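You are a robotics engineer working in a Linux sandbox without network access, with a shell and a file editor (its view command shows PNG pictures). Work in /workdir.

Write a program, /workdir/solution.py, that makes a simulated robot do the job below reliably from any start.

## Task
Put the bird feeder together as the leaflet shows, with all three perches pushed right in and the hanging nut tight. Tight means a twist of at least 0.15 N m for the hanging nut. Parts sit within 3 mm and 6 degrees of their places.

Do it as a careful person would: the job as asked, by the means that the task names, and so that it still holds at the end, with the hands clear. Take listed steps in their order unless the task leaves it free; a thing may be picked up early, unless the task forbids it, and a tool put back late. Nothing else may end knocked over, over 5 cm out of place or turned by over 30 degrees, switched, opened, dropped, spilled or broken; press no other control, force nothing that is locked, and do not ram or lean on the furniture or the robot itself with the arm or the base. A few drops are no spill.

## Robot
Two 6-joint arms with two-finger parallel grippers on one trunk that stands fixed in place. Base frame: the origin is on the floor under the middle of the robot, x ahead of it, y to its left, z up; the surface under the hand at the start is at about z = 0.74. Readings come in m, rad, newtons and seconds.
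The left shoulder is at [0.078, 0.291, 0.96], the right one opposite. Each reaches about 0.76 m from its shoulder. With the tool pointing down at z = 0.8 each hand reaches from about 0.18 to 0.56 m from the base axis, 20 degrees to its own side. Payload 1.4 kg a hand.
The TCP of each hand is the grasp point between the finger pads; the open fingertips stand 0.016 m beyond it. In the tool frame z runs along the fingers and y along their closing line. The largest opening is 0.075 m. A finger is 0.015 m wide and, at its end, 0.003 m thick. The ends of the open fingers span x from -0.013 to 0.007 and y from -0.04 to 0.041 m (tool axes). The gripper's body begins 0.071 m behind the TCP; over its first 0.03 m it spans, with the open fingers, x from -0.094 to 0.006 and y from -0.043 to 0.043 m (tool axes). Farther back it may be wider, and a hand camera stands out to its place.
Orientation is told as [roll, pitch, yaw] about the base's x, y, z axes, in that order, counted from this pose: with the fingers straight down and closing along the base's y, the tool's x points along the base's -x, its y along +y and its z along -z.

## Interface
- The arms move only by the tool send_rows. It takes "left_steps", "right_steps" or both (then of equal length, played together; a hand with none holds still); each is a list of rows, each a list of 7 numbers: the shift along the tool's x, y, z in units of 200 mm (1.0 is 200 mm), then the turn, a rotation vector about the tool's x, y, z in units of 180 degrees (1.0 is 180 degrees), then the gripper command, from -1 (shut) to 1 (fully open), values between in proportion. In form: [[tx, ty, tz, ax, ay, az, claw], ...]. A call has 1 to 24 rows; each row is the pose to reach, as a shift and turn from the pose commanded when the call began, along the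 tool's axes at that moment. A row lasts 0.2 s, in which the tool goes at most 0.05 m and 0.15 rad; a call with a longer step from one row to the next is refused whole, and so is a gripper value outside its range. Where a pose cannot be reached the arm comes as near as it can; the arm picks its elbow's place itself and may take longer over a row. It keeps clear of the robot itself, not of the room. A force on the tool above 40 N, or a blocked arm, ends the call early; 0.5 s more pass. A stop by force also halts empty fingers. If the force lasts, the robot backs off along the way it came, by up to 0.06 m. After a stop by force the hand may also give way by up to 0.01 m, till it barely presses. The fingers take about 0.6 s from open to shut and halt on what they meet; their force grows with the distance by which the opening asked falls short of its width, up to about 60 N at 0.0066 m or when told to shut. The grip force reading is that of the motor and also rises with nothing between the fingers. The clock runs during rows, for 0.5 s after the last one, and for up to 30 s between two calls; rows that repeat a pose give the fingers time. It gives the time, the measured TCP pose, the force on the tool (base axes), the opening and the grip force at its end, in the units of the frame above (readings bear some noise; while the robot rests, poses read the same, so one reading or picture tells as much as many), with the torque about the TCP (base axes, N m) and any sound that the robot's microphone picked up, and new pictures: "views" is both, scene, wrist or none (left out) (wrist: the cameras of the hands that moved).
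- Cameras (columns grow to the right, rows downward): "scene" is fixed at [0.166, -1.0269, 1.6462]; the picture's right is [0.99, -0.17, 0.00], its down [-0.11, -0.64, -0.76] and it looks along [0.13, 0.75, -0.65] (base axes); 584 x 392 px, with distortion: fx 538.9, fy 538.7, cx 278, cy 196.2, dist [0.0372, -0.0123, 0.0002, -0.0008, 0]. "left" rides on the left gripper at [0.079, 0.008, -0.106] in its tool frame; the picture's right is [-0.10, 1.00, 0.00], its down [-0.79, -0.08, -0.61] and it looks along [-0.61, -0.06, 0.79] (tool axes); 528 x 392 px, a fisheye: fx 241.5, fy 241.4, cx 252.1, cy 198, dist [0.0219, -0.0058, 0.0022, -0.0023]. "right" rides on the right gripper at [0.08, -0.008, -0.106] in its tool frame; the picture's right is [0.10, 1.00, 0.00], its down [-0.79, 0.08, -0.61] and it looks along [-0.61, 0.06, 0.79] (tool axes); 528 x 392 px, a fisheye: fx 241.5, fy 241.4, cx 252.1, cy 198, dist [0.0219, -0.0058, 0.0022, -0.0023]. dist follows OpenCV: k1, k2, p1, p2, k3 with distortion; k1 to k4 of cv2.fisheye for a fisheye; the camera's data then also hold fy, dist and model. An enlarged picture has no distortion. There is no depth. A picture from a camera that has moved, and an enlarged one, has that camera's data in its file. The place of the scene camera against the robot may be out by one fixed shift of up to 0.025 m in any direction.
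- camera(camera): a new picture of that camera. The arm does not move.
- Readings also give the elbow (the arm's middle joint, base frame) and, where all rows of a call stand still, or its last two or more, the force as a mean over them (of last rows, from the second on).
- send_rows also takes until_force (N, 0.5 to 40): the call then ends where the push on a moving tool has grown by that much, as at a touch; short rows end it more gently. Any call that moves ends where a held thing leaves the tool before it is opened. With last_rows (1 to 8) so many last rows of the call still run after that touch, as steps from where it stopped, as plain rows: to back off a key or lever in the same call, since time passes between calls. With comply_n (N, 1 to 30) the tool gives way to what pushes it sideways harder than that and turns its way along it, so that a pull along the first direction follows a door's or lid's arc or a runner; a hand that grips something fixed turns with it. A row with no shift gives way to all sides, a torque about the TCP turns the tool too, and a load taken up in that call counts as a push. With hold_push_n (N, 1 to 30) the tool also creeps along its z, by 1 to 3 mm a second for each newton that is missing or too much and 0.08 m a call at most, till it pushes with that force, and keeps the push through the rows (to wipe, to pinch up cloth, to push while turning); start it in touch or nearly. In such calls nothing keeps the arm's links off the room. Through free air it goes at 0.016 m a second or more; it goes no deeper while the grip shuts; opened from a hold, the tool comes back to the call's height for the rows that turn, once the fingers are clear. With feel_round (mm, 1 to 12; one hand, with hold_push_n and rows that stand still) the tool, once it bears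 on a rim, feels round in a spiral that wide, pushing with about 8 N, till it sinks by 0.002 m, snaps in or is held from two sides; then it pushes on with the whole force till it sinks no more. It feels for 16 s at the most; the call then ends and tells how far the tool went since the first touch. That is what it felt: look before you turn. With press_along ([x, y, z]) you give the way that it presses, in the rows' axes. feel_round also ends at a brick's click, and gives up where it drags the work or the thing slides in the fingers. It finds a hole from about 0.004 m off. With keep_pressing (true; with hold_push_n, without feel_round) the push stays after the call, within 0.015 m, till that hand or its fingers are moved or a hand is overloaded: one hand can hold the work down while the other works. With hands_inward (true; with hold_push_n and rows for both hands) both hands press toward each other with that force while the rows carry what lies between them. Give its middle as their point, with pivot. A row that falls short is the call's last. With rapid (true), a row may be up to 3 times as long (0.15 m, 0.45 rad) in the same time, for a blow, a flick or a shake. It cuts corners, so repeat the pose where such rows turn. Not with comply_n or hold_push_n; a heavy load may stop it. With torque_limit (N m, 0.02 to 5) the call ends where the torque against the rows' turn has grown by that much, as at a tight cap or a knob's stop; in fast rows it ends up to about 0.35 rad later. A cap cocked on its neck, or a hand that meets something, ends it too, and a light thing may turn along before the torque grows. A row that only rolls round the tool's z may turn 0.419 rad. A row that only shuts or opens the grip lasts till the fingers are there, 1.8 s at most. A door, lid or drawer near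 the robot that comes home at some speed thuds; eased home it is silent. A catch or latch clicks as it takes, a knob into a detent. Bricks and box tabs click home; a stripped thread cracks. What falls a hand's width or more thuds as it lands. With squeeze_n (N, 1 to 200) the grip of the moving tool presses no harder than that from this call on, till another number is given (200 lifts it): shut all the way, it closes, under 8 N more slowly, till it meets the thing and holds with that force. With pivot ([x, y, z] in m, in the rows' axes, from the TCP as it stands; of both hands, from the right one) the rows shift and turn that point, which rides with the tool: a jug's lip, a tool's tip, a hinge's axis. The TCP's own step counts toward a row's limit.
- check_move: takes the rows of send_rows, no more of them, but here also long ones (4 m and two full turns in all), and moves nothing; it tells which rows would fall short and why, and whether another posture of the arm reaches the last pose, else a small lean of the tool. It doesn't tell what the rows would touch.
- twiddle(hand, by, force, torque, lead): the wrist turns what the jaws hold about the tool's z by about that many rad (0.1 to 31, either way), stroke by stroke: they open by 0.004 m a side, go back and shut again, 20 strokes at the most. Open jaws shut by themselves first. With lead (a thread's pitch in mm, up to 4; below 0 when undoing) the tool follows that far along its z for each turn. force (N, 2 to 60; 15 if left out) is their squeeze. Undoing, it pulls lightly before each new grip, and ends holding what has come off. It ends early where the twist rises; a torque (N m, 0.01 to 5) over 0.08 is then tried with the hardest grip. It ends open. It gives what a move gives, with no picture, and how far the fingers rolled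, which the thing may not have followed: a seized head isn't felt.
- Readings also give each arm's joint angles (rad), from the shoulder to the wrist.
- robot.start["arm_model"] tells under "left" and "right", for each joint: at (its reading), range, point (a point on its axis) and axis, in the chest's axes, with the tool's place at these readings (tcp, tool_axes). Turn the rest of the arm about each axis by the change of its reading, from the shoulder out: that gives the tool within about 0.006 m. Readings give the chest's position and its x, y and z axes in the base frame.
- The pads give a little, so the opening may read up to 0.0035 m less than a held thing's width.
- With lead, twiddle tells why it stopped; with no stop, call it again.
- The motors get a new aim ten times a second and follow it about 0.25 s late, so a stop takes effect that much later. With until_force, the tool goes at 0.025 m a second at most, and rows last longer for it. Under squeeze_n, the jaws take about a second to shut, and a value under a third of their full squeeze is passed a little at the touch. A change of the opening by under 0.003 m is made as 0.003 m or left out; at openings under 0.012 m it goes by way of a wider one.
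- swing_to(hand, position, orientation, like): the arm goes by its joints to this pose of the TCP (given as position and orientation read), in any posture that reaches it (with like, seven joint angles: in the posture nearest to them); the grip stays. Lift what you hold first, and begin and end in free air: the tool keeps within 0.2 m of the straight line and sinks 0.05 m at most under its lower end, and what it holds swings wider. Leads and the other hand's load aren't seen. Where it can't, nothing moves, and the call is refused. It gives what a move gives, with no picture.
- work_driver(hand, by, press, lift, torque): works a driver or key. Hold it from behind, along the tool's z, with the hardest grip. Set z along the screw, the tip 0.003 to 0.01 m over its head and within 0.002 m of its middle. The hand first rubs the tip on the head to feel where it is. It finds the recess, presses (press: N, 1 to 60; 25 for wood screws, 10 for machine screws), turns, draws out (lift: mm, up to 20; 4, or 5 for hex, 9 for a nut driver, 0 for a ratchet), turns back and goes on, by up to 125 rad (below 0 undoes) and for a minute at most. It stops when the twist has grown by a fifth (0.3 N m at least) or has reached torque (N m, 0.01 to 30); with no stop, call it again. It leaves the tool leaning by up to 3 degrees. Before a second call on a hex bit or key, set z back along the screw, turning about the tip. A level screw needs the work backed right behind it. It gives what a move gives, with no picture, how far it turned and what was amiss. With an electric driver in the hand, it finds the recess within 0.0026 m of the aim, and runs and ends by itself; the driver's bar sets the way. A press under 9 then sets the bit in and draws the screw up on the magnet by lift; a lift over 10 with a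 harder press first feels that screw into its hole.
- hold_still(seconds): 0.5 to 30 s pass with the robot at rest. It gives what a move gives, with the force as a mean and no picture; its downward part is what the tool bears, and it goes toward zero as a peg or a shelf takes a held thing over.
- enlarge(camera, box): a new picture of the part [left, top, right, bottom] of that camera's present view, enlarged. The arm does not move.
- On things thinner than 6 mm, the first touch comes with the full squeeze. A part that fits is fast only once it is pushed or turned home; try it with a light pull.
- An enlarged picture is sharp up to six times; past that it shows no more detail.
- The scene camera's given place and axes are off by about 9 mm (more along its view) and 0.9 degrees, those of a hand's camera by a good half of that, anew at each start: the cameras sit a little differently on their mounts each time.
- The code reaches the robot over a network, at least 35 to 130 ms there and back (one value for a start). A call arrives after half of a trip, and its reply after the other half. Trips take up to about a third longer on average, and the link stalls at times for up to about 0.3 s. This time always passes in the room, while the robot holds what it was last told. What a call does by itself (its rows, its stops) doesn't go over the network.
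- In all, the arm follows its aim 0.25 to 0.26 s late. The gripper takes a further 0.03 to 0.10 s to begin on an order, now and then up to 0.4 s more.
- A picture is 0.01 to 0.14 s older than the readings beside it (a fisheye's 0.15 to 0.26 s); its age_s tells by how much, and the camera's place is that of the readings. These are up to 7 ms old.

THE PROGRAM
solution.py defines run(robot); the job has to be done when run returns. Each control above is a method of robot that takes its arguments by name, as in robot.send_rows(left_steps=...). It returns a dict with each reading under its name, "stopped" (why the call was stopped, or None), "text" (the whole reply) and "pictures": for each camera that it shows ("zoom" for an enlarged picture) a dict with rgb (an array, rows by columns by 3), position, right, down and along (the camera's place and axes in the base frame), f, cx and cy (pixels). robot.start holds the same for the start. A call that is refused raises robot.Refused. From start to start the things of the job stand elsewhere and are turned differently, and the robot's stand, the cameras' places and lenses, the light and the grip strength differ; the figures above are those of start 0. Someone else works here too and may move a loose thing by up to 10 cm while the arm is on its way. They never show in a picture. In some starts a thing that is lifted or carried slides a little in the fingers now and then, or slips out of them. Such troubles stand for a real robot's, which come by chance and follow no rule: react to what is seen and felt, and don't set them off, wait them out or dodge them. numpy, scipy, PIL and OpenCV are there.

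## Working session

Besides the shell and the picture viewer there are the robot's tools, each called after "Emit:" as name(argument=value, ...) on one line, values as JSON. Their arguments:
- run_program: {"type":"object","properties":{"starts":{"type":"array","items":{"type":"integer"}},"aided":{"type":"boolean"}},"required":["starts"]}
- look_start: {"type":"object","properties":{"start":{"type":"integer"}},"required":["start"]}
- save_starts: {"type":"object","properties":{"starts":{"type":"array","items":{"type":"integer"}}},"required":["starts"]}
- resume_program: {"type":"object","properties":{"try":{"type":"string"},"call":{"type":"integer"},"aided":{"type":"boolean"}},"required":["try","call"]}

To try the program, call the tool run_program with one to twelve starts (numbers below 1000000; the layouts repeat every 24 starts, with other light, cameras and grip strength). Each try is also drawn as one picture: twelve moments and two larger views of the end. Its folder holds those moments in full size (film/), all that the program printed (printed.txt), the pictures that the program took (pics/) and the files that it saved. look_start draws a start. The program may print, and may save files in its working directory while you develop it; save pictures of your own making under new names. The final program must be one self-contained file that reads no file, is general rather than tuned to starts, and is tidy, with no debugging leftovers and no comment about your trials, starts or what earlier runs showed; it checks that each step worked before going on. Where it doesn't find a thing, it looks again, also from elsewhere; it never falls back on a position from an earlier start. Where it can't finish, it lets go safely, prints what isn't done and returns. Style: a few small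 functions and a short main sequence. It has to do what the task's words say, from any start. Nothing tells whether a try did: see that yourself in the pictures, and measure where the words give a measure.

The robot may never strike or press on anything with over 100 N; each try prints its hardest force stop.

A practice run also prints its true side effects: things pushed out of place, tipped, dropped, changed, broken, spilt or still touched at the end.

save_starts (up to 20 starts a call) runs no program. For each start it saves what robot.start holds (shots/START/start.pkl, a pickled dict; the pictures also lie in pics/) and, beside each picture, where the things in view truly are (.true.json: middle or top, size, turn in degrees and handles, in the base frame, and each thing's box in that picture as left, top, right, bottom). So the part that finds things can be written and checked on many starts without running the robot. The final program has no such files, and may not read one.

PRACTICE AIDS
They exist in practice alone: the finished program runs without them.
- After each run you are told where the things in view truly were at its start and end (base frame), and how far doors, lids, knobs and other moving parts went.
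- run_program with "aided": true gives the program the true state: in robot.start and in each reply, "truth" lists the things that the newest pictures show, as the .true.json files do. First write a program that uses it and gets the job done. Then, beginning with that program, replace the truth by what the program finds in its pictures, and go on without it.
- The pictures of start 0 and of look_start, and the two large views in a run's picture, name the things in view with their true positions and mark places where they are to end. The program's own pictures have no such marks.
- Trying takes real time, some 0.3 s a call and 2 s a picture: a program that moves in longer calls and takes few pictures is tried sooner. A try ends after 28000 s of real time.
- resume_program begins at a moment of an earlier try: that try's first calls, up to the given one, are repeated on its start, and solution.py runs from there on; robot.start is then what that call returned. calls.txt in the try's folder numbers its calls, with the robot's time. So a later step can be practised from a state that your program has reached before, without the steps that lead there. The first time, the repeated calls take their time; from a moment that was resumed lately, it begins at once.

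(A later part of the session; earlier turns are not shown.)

View /workdir/runs/061_start64/film.png

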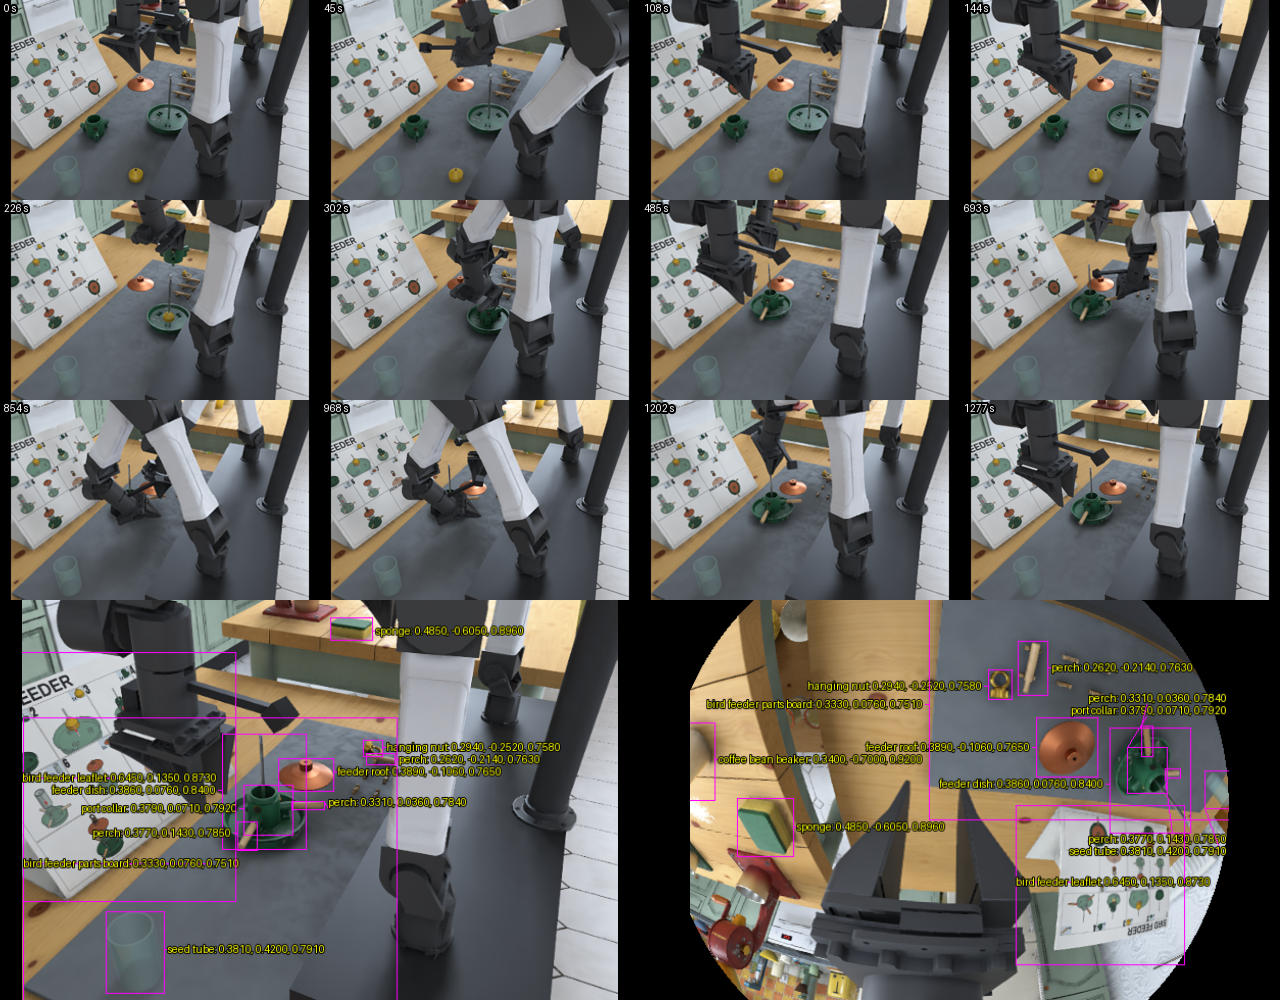

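```bash
cd /workdir; ls; wc -l src/*.py; cat solution.py; cat sum.sh; ls runs | tail -8; ls runs/061_start64 | head -30
```

```text
__pycache__
build.py
dev
last.sh
mont.py
ov.py
pics
runs
shots
solution.py
src
start0
sum.sh
  268 src/a_geometry.py
  230 src/b_belief.py
  209 src/c_vision.py
  273 src/d_arm.py
  261 src/e_look.py
  229 src/f_handle.py
  240 src/g_perch.py
   65 src/h_job.py
 1775 total
import sys; sys.path.insert(0,'/workdir/dev')
import full
def run(robot):
    full.spoil_collar()
    full.main(robot)
#!/bin/bash
# sum.sh RUNPREFIX : the steps and troubles of a run
for p in "$@"; do for d in /workdir/runs/$p*; do echo "== $(basename $d)"; grep -E '!!|at \[|perch out|> plan|set_down|sweep \[.[a-z]|REFUSED|reply|END|Error|check_not|force|sink failed' $d/log.txt | grep -v "None \['stops so far" | awk '{$2=""; k=$3 $4 $5 $6 $7; if(k!=p || $3!="reply")print; p=k}' | cut -c1-${W:-150} | head -${N:-45}; grep truth $d/log.txt | tail -1 | cut -c1-330; done; done
054_start10
055_start10
056_start7
057_start7
058_start40
059_start64
060_start7
061_start64
calls.txt
ck_end.pkl
ck_s0.pkl
ck_s1.pkl
ck_s2.pkl
ck_s3.pkl
ck_s4.pkl
film
film.png
log.txt
m
pics
printed.txt
solution.py
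```

```bash
cd /workdir; cat src/a_geometry.py src/b_belief.py
```

```text
"""Puts the bird feeder together with two arms, guided by the cameras on the hands.

One Kalman filter holds the errors of both arms and cameras and the poses of all parts. It is fed by
fitting drawings of the parts to the edges in enlarged pictures. Grips and paths are planned on it.

Lengths are in metres, but in the drawings in millimetres. A pose is a 4x4 matrix, and most helpers
take stacks of poses too. A twist is a shift and a rotation vector, about the pose's own origin.
"""
import cv2
import numpy as np
from numpy import array, pi
from numpy.linalg import inv, solve
from scipy.sparse.csgraph import dijkstra
from scipy.spatial import ConvexHull
from scipy.spatial.distance import cdist
from scipy.spatial.transform import Rotation

MM, DEG = 1e-3, pi / 180
X, Y, Z = np.eye(3)
SAME = np.eye(4)
BOARD = 0.749                                  # height of the board's top: the table plus its thickness
BOARD_SIZE = array([0.34, 0.84])
FINGERS_DOWN = np.diag([-1.0, 1, -1, 1])
OPEN = 0.075


class Trouble(Exception):
    """A step did not work out."""


# ---------------------------------------------------------------- geometry

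def norm(v):
    return np.linalg.norm(v, axis=-1)


def unit(v):
    return v / (norm(v)[..., None] + 1e-12)


def wrap(angle, period=2 * pi):
    return (angle + period / 2) % period - period / 2


def rot(v):
    return Rotation.from_rotvec(np.reshape(v, (-1, 3))).as_matrix().reshape(np.shape(v) + (3,))


def frame(at=(0, 0, 0), turn=(0, 0, 0)):
    at, turn = np.broadcast_arrays(array(at, float), array(turn, float))
    pose = np.tile(SAME, at.shape[:-1] + (1, 1))
    pose[..., :3, :3], pose[..., :3, 3] = rot(np.array(turn)), at
    return pose


def shift(axis, length):
    return frame(at=np.multiply.outer(length, axis))


def spin(axis, angle):
    return frame(turn=np.multiply.outer(angle, axis))


def chain(*stacks):
    """Every product of one pose from each stack."""
    result = SAME[None]
    for stack in stacks:
        result = (result[:, None] @ np.reshape(stack, (1, -1, 4, 4))).reshape(-1, 4, 4)
    return result


def apply(pose, points):
    return points @ np.swapaxes(pose[..., :3, :3], -1, -2) + (pose[:3, 3] if pose.ndim == 2 else pose[..., None, :3, 3])


def nudge(pose, twist):
    return frame(pose[:3, 3] + twist[..., :3], twist[..., 3:]) @ frame(-pose[:3, 3]) @ pose


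def twist_between(start, end):
    turn = Rotation.from_matrix(end[..., :3, :3] @ np.swapaxes(start[..., :3, :3], -1, -2)).as_rotvec()
    return np.concatenate([end[..., :3, 3] - start[..., :3, 3], turn], -1)


def lever(offset):
    """Turns a twist about one point into the same twist about a point at this offset."""
    matrix = np.eye(6)
    matrix[:3, 3:] = np.cross(offset, np.eye(3))
    return matrix


def both(pose):
    """The pose's rotation, for both halves of a twist."""
    return np.kron(np.eye(2), pose[:3, :3])


def spread(*sigmas):
    """Covariance of a twist from six deviations in millimetres and degrees."""
    return np.diag((array(sigmas) * np.repeat([MM, DEG], 3)) ** 2)


def best(choices):
    """Of tuples that begin with a mark, the one with the highest."""
    return max(choices, key=lambda choice: choice[0])


def angles(count):
    return np.arange(count) * 2 * pi / count


def along(first, last, count):
    return first + (last - first) * (np.arange(count)[:, None] + 0.5) / max(count, 1)


# ---------------------------------------------------------------- drawings

class Lathe:
    """A solid of revolution from its (radius, height) outline, drawn counter-clockwise."""

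    def __init__(self, outline, pose=SAME):
        self.pose, self.back = pose, inv(pose)
        self.a = array(outline, float) * MM
        self.b = np.roll(self.a, -1, 0)
        self.normal = unit(self.b - self.a)[:, ::-1] * [1, -1]
        self.real = self.a[:, 0] + self.b[:, 0] > 0

    def edges(self, eye, step):
        """Points on rims and silhouettes, their tangents and outward directions, and which are sharp."""
        eye = apply(self.back, eye)
        bearing, found = np.arctan2(eye[1], eye[0]), []
        for a, b, n, before, real in zip(self.a, self.b, self.normal, np.roll(self.normal, 1, 0), self.real):
            if a[0] > 0:
                t = bearing + angles(int(np.clip(2 * pi * a[0] / step, 12, 120)))
                out, bisector = np.c_[np.cos(t), np.sin(t), 0 * t], unit(n + before)
                found.append((out * a[0] + Z * a[1], np.cross(Z, out), out * bisector[0] + Z * bisector[1],
                              np.full(len(t), n @ before < 0.9)))
            cosine = (a[0] - n[1] * (eye[2] - a[1]) / n[0]) / (norm(eye[:2]) + 1e-9) if abs(n[0]) > 1e-3 else 2
            if real and abs(cosine) < 1:
                p = along(a, b, int(norm(b - a) / step + 0.6))
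                for t in bearing + np.arccos(cosine) * array([1, -1]):
                    out, one = array([np.cos(t), np.sin(t), 0]), np.ones((len(p), 1))
                    found.append((p[:, :1] * out + p[:, 1:] * Z, one * (Z * n[0] - out * n[1]),
                                  one * (out * n[0] + Z * n[1]), np.ones(len(p), bool)))
        points, tangents, outward, sharp = map(np.concatenate, zip(*found))
        return apply(self.pose, points), tangents @ self.back[:3, :3], outward @ self.back[:3, :3], sharp

    def hit(self, eye, rays):
        """How far along each ray the solid is first met, in ray lengths."""
        p, d = apply(self.back, eye), rays @ self.pose[:3, :3]
        a, b, n = self.a[self.real], self.b[self.real], self.normal[self.real]
        nr, nz = n.T
        k, m = (a * n).sum(1) - nz * p[2], nz * d[:, 2:]
        dd, pd, pp = (d[:, :2] ** 2).sum(1)[:, None], (d[:, :2] @ p[:2])[:, None], p[:2] @ p[:2]
        with np.errstate(all="ignore"):
            root = nr * np.sqrt(k * k * dd + 2 * k * m * pd + m * m * pp - nr * nr * (pp * dd - pd * pd))
            t = (np.stack([root, -root]) - nr * nr * pd - k * m) / (nr * nr * dd - m * m)
            r, z = np.sqrt(pp + 2 * t * pd + t * t * dd) - a[:, 0], p[2] + t * d[:, 2:] - a[:, 1]
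            within = (z * nr >= r * nz) & (z * nr - r * nz <= norm(b - a)) & (abs(r * nr + z * nz) < 1e-6)
            return np.where(within & (t > 0), t, np.inf).min((0, 2))


class Hull:
    """A convex solid from its corners."""

    def __init__(self, corners, pose=SAME):
        corners = apply(pose, array(corners, float) * MM)
        hull = ConvexHull(corners)
        self.planes, normal = hull.equations, hull.equations[:, :3]
        self.lines = [(*corners[np.delete(face, k)], unit(normal[i] + normal[j]), normal[i] @ normal[j] < 0.85)
                      for i, face in enumerate(hull.simplices) for k, j in enumerate(hull.neighbors[i])
                      if j > i and normal[i] @ normal[j] < 0.9999]

    def edges(self, eye, step):
        found = []
        for a, b, outward, sharp in self.lines:
            p = along(a, b, int(norm(b - a) / step + 0.6))
            one = np.ones((len(p), 1))
            found.append((p, one * unit(b - a), one * outward, np.full(len(p), sharp)))
        return tuple(map(np.concatenate, zip(*found)))

    def hit(self, eye, rays):
        slope = rays @ self.planes[:, :3].T
        with np.errstate(all="ignore"):
            t = -(self.planes[:, :3] @ eye + self.planes[:, 3]) / slope
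        near, far = np.where(slope < 0, t, -np.inf).max(1), np.where(slope > 0, t, np.inf).min(1)
        return np.where((near < far) & (near > 0), near, np.inf)


def box(xs, ys, zs):
    return [(x, y, z) for x in xs for y in ys for z in zs]


def first_hit(solids, pose, eye, rays):
    eye, rays = apply(inv(pose), eye), rays @ pose[:3, :3]
    return np.min([solid.hit(eye, rays) for solid in solids], 0)


class Kind:
    """What is known of a part: its drawing, cylinders round it, how its colour stands out from grey,
    its pose at rest, the turn after which it repeats, and the height at which its drawing is cut off."""

    def __init__(self, name, solids, bulk, colour, rest=SAME, period=0.0, clear=False, cut=-1.0):
        self.name, self.solids, self.colour = name, solids, array(colour)
        self.rest, self.period, self.clear, self.cut = rest, period, clear, cut
        self.bulk = [(c[3] if len(c) > 3 else SAME, *(array(c[:3]) * MM)) for c in bulk]
        self.skin = np.concatenate([cylinder_points(*cylinder) for cylinder in self.bulk])
        self.middle = (self.skin.min(0) + self.skin.max(0)) / 2 * Z
        self.radius = norm(self.skin - self.middle).max()


def cylinder_points(pose, radius, low, high):
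    t = angles(int(radius / 0.003) + 4)
    heights = np.linspace(low, high, int((high - low) / 0.02) + 2)
    return apply(pose, array([(radius * np.cos(a), radius * np.sin(a), z) for a in t for z in heights]))


THIRDS = spin(Z, angles(3))
LYING = spin(Y, pi / 2)
FLOOR, ROD_TOP = 13.5 * MM, 182 * MM
SOCKETS, PORTS = (THIRDS @ shift(Z, height * MM) @ LYING for height in (24, 41))
EYE = shift(Z, 27.6 * MM) @ LYING

DISH = Kind("dish",
            [Lathe([(0, 0), (65.5, 0), (68.4, 24.2), (72.8, 24.2), (72.8, 24.3), (68.4, 24.3), (62.7, 13.5), (0, 13.5)]),
             Lathe([(0, 13.5), (3, 13.5), (3, 180.8), (1.8, 182), (0, 182)])]
            + [Hull(box((31, 43.7), (s * 3.6, s * 8.5), (13.5, 19.2)) + box((31, 43.7), (s * 5.5,), (20.8,)), third)
               for third in THIRDS for s in (1, -1)],
            [(73, 0, 22), (3, 22, 182)], (0, 1.12, 0.1), period=2 * pi / 3)
CONE = Kind("cone", [Lathe([(3.6, 0), (19, 0), (19, 12), (6.5, 27), (3.6, 27)])],
            [(19, 0, 14), (13, 14, 27)], (0, -0.53, 2.27))
COLLAR = Kind("collar",
              [Lathe([(20.4, 0), (28, 0), (28, 50), (23.8, 50), (23.8, 57), (22.8, 59), (20.3, 59)])]
              + [Lathe([(0, 24), (7.9, 24), (7.9, 48), (5.5, 48), (4, 46.5), (4, 29), (0, 29)], s) for s in SOCKETS]
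              + [Lathe([(0, 26), (7, 26), (7, 28.7), (5.5, 28.7), (5.5, 28.4), (0, 28.4)], port) for port in PORTS]
              + [Hull(box((25, 43.8), (-2.6, 2.6), (0, 20)), third) for third in THIRDS],
              [(28, 0, 50), (24, 50, 59)] + [(8, 27, 48, s) for s in SOCKETS], (0, 1.36, 0.06), period=2 * pi / 3)
PERCH = Kind("perch", [Lathe([(0, 0), (2.8, 0), (4, 1.2), (4, 18), (6, 18), (6, 72), (4, 74), (0, 74)])],
             [(6, 0, 74)], (0.8, -0.45, 0.69), shift(Z, 14 * MM) @ LYING @ shift(Z, -37 * MM), 2 * pi)
TUBE = Kind("tube", [Lathe([(24.4, 0), (27.3, 0), (27.3, 85), (24.4, 85)])], [(27.5, 0, 85)], (0, 0.19, -0.04),
            clear=True)
ROOF = Kind("roof", [Lathe([(3.4, 0), (55, 0), (55, 1.9), (28.8, 13), (12.6, 18), (12.6, 32.7), (3.4, 32.7)])],
            [(55, 0, 6), (42, 6, 13), (28, 13, 18), (13, 18, 33)], (0, -1.37, 1.41))
NUT = Kind("nut",
           [Lathe([(3.2, 0), (12, 0), (12.9, 1), (12.9, 11), (12, 12), (8.85, 12), (8.85, 14), (7.1, 16), (3.2, 16)]),
            Lathe(np.c_[11.85 + 2.55 * np.cos(angles(16)), 2.55 * np.sin(angles(16))], EYE)],
           [(13, 0, 14), (14.5, -2.6, 2.6, EYE)], (0, -0.55, 1.34),
           shift(Z, 9 * MM) @ spin(Y, 110 * DEG) @ shift(Z, -21 * MM), 2 * pi)
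CRADLES = Kind("cradles", [], [(11, z, z + 6, shift(X, 9 * MM)) for z in (20, 60.5)], (0, 0, 0))
LUGS = Kind("lugs", DISH.solids[2:], [(44, 13.5, 21)], (0, 0, 0), period=DISH.period)
ROD = Kind("rod", [Lathe([(0, -41), (2.95, -41), (2.95, -1), (1.9, 0), (0, 0)])], [(3, -40, 0)], (0, 0, 0), cut=-0.04)
TIPS = Kind("fingertips",
            [Hull(box((6, -6), (s * 37.5, s * 39.8), (16,)) + box((6,), (s * 37.5, s * 44.9), (-11.4,))
                  + box((-26.9,), (s * 37.5, s * 39.8), (-11.4,))) for s in (1, -1)],
            [(18, -46, 46, spin(X, pi / 2))], (-1, 0, 0), cut=-0.011)

# The hand, drawn a little too large for what it hides, and as spheres (x, y, z, radius) for what it may touch.
FINGER = [Hull(box((-10, 9), (-1, 4), (18,)) + box((-44, 9), (-1, 17), (-32,))),
          Hull(box((-44, 9), (0, 17), (-32,)) + box((-96, 9), (0, 31), (-58, -72)))]
FINGERS = {1: FINGER, -1: [Hull(box((-10, 9), (1, -4), (18,)) + box((-44, 9), (1, -17), (-32,))),
                           Hull(box((-44, 9), (0, -17), (-32,)) + box((-96, 9), (0, -31), (-58, -72)))]}
PALM = [Hull(box((-96, 9), (-46, 46), (-68, -100))), Hull(box((-78, -10), (-34, 34), (-100, -210))),
        Hull(box((62, 106), (-24, 24), (-112, -134)))]
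FINGER_BALLS = array([(-4, 2, 13, 3), (4, 2, 13, 3), (-7, 2, 3, 4), (3, 2, 3, 4), (-14, 4, -9, 6), (1, 4, -9, 6),
                      (-23, 6, -22, 9), (-2, 6, -22, 9), (-37, 10, -38, 12), (-5, 10, -38, 12), (-82, 14, -62, 13),
                      (-57, 14, -56, 15), (-32, 14, -56, 15), (-8, 14, -58, 15)]) * MM
PALM_BALLS = array([(x, y, -87, 18) for x in (-77, -44, -11) for y in (-27, 0, 27)]
                   + [(-44, 0, -125, 33), (-44, 0, -166, 42), (0, 0, -128, 8), (20, 0, -125, 8), (40, 0, -122, 8),
                      (58, 0, -119, 8), (85, 0, -114, 25)]) * MM


# ---------------------------------------------------------------- what is believed

class Body:
    """Something with a pose, kept in its parent's frame, and with six errors in the filter."""
    size = 6

    def __init__(self, belief, parent=None, local=SAME):
        self.belief, self.parent, self.local = belief, parent, local
        self.errors = belief.add(self)

    @property
    def pose(self):
        return self.local if self.parent is None else self.parent.pose @ self.local

    def jacobian(self):
        """The twist of this body for each error in the filter."""
        result = np.zeros((6, len(self.belief.cov)))
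        result[:, self.errors] = np.eye(6)
        if self.parent is None:
            return result
        offset = self.pose[:3, 3] - self.parent.pose[:3, 3]
        return both(self.parent.pose) @ result + lever(offset) @ self.parent.jacobian()

    def seen_from(self, other):
        return self.jacobian() - lever(self.pose[:3, 3] - other.pose[:3, 3]) @ other.jacobian()

    def correct(self, change):
        self.local = nudge(self.local, change)

    def place(self, parent, local, doubt, pivot=None):
        """Forgets what was known, and takes this pose with this covariance."""
        self.parent, self.local = parent, local
        self.belief.cov[self.errors] = self.belief.cov[:, self.errors] = 0
        self.loosen(doubt, pivot)

    def loosen(self, doubt, pivot=None):
        """Adds a covariance, which may be given about a pivot: a pose in the parent's frame."""
        change = np.eye(self.size) if pivot is None else lever(self.local[:3, 3] - pivot[:3, 3]) @ both(pivot)
        self.belief.cov[self.errors, self.errors] += change @ doubt @ change.T

    def attach(self, parent):
        """Lets the body ride on another, or on nothing, from now on, from where it is."""
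        change = np.eye(len(self.belief.cov))
        change[self.errors] = both(parent.pose).T @ self.seen_from(parent) if parent else self.jacobian()
        self.belief.cov = change @ self.belief.cov @ change.T
        self.parent, self.local = parent, inv(parent.pose) @ self.pose if parent else self.pose


class Belief:
    """An extended Kalman filter over the errors of all bodies."""

    def __init__(self):
        self.bodies, self.cov = [], np.zeros((0, 0))

    def add(self, body):
        self.bodies.append(body)
        self.cov = np.pad(self.cov, (0, body.size))
        return slice(len(self.cov) - body.size, len(self.cov))

    def update(self, jacobian, doubt, twist, information):
        """Takes in a twist that was fitted under the prior `doubt`, with the information that the fit added."""
        cross = self.cov @ jacobian.T
        change = cross @ solve(doubt, twist)
        self.cov = self.cov - cross @ solve(np.eye(6) + information @ doubt, information) @ cross.T
        self.cov = (self.cov + self.cov.T) / 2 + np.diag((0.05 * change) ** 2)
        for body in self.bodies:
            body.correct(change[body.errors])


class Part(Body):
    def __init__(self, belief, kind, parent=None, local=SAME):
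        super().__init__(belief, parent, local)
        self.kind, self.known, self.picked_at = kind, False, None

    @property
    def middle(self):
        return apply(self.pose, self.kind.middle)

    def rest(self, x, y, yaw, off):
        """Takes the part to rest on the board about here."""
        lean = 0.05 if self.kind.rest is SAME else 3
        height = {PERCH: 4, NUT: 1}.get(self.kind, 0.1)
        self.place(None, frame((x, y, BOARD), Z * yaw) @ self.kind.rest,
                   spread(off, off, height, lean, lean, 10 if self.kind.period else 0.1))
        self.known = True

    def rest_again(self, off):
        """Takes the part to rest on the board below where it was last believed."""
        self.rest(*spot_of(self.pose, self.kind), off)

    def rides_on(self, body):
        return self is body or self.parent is body or isinstance(self.parent, Part) and self.parent.rides_on(body)


def spot_of(pose, kind):
    """The x, y and yaw of a part that rests on the board."""
    upright = pose @ inv(kind.rest)
    return array([*upright[:2, 3], np.arctan2(upright[1, 0], upright[0, 0])])


def turned(axis, start, end):
    return np.arctan2(np.cross(start, end) @ axis, (start * end).sum(-1) - (start @ axis) * (end @ axis))


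class Linkage:
    """The six joints of an arm as the robot itself reckons them."""

    def __init__(self, start, side):
        model, real = start["arm_model"][side], [0, 1, 3, 4, 5, 6]
        chest, origin = array(start["chest axes"]), array(start["chest position"])
        self.zero, self.limits = array(model["at"])[real], array(model["range"])[real]
        self.points, self.axes = array(model["point"])[real] @ chest + origin, unit(array(model["axis"])[real] @ chest)
        self.tool = frame(array(model["tcp"]) @ chest + origin,
                          Rotation.from_matrix((array(model["tool_axes"]) @ chest).T).as_rotvec())
        to_wrist = np.linalg.lstsq(np.c_[self.axes[4], -self.axes[5]], self.points[5] - self.points[4], rcond=None)[0]
        self.wrist = self.points[4] + to_wrist[0] * self.axes[4]
        self.ahead = np.cross(self.axes[1], Z)

    def links(self, joints):
        """How far each link has moved from where it was at the zero readings."""
        moves = frame(self.points, self.axes * (joints - self.zero)[..., None]) @ frame(-self.points)
        for k in range(1, 6):
            moves[..., k, :, :] = moves[..., k - 1, :, :] @ moves[..., k, :, :]
        return moves

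    def forward(self, joints):
        return self.links(joints)[..., 5, :, :] @ self.tool

    def inverse(self, pose):
        """The joint angles, elbow up, for a pose of the tool; not a number where it is too far."""
        move, across = pose @ inv(self.tool), self.axes[1]
        wrist = move[..., :3, :3] @ self.wrist + move[..., :3, 3]
        swing = turned(Z, self.ahead, wrist - self.points[0])
        rest = rot(np.multiply.outer(-swing, Z)) @ move[..., :3, :3]
        pointing = rest @ self.axes[5]
        pitch = turned(across, np.cross(across, self.axes[5]), np.cross(across, pointing))
        rest = rot(np.multiply.outer(-pitch, across)) @ rest
        bend = turned(self.axes[4], self.axes[5], rest @ self.axes[5])
        rest = rot(np.multiply.outer(-bend, self.axes[4])) @ rest
        roll = turned(self.axes[5], across, rest @ across)
        shoulder, elbow, knuckle, hand = (complex((p - self.points[0]) @ self.ahead, p[2])
                                          for p in (*self.points[1:4], self.wrist))
        goal = norm((wrist - self.points[0])[..., :2]) + 1j * wrist[..., 2] - (hand - knuckle) * np.exp(-1j * pitch)
        a, b, c = abs(elbow - shoulder), abs(knuckle - elbow), abs(goal - shoulder)
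        with np.errstate(invalid="ignore"):
            upper = (goal - shoulder) / c * a * np.exp(1j * np.arccos((a * a + c * c - b * b) / (2 * a * c)))
            lift = -np.angle(upper / (elbow - shoulder))
            fold = -np.angle((goal - shoulder - upper) / (knuckle - elbow)) - lift
            joints = self.zero + np.stack([swing * self.axes[0, 2], lift, fold, pitch - lift - fold, bend, roll], -1)
            return self.limits.mean(1) + wrap(joints - self.limits.mean(1))

    def screws(self, joints, point):
        """The twist at this point of the tool for a turn of each joint."""
        moves = self.links(joints)
        axes = (moves[..., :3, :3] @ self.axes[..., None])[..., 0]
        through = (moves[..., :3, :3] @ self.points[..., None])[..., 0] + moves[..., :3, 3]
        point = moves[..., 5, :3, :3] @ apply(self.tool, point) + moves[..., 5, :3, 3]
        return np.concatenate([np.cross(axes, point[..., None, :] - through), axes], -1)


class Hand(Body):
    """Where a hand truly is. Its errors: shift of the base, joint offsets, sag, and play that changes with moves."""
    size = 21
    OFFSETS, SAG, PLAY = slice(3, 9), slice(9, 15), slice(15, 21)
    PLAY_SIZE = array([0.08, 0.08, 0.08, 0.15, 0.15, 0.2]) * DEG
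    WEIGHT_AT = array([-0.044, 0, -0.11])

    def __init__(self, belief, start, side):
        super().__init__(belief)
        self.side, self.linkage = side, Linkage(start, side)
        self.joints, self.gap = self.linkage.zero, OPEN
        self.values = np.zeros(self.size)
        self.values[self.SAG] = array([0, 0, 0, 3.5, 4, 0]) * DEG
        self.loosen(np.diag(np.r_[0.01, 0.008, 0.008, array([0.7, 0.7, 0.7, 3.5, 1.2, 3, 0, 2, 2, 2, 2, 1]) * DEG,
                                  self.PLAY_SIZE] ** 2))
        self.camera, self.tips = Body(belief), Part(belief, TIPS, self)
        self.lens = Picture(start["pictures"][side])
        self.mount = inv(tool_pose(start, side)) @ self.lens.read_pose
        self.camera.place(self, self.mount, spread(3, 3, 5, 0.5, 0.5, 0.5), self.mount)

    def load(self, joints):
        return -self.linkage.screws(joints, self.WEIGHT_AT)[..., 2]

    def bias(self, joints):
        return self.values[self.OFFSETS] + self.values[self.PLAY] + self.values[self.SAG] * self.load(joints)

    def pose_at(self, joints):
        return frame(self.values[:3]) @ self.linkage.forward(joints + self.bias(joints))

    def joints_for(self, pose):
        """The readings at which the hand truly is at this pose."""
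        true = self.linkage.inverse(frame(-self.values[:3]) @ pose)
        return true - self.bias(np.nan_to_num(true) - self.values[self.OFFSETS])

    @property
    def pose(self):
        return self.local

    def jacobian(self):
        screws = self.linkage.screws(self.joints + self.bias(self.joints), np.zeros(3)).T
        result = np.zeros((6, len(self.belief.cov)))
        result[:, self.errors] = np.c_[np.eye(6)[:, :3], screws, screws * self.load(self.joints), screws]
        return result

    def correct(self, change):
        self.values = self.values + change
        self.local = self.pose_at(self.joints)

    def read(self, pose):
        """Takes a new reading of the tool's pose; the play is forgotten as far as the arm has moved."""
        joints = self.linkage.inverse(pose)
        if np.isfinite(joints).all():
            play = np.arange(len(self.belief.cov))[self.errors][self.PLAY]
            kept = np.exp(-abs(joints - self.joints).max() / 0.3)
            self.belief.cov[play] *= kept
            self.belief.cov[:, play] *= kept
            self.belief.cov[play, play] += (1 - kept ** 2) * self.PLAY_SIZE ** 2
            self.values[self.PLAY] *= kept
            self.joints = joints
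        self.local = self.pose_at(self.joints)

    def solids(self):
        return [(FINGERS[s], self.pose @ shift(Y, s * self.gap / 2)) for s in (1, -1)] + [(PALM, self.pose)]


def tool_pose(readings, side):
    turn = Rotation.from_euler("xyz", readings[side + "_orientation"]).as_rotvec()
    return frame(readings[side + "_position"], turn) @ FINGERS_DOWN
```

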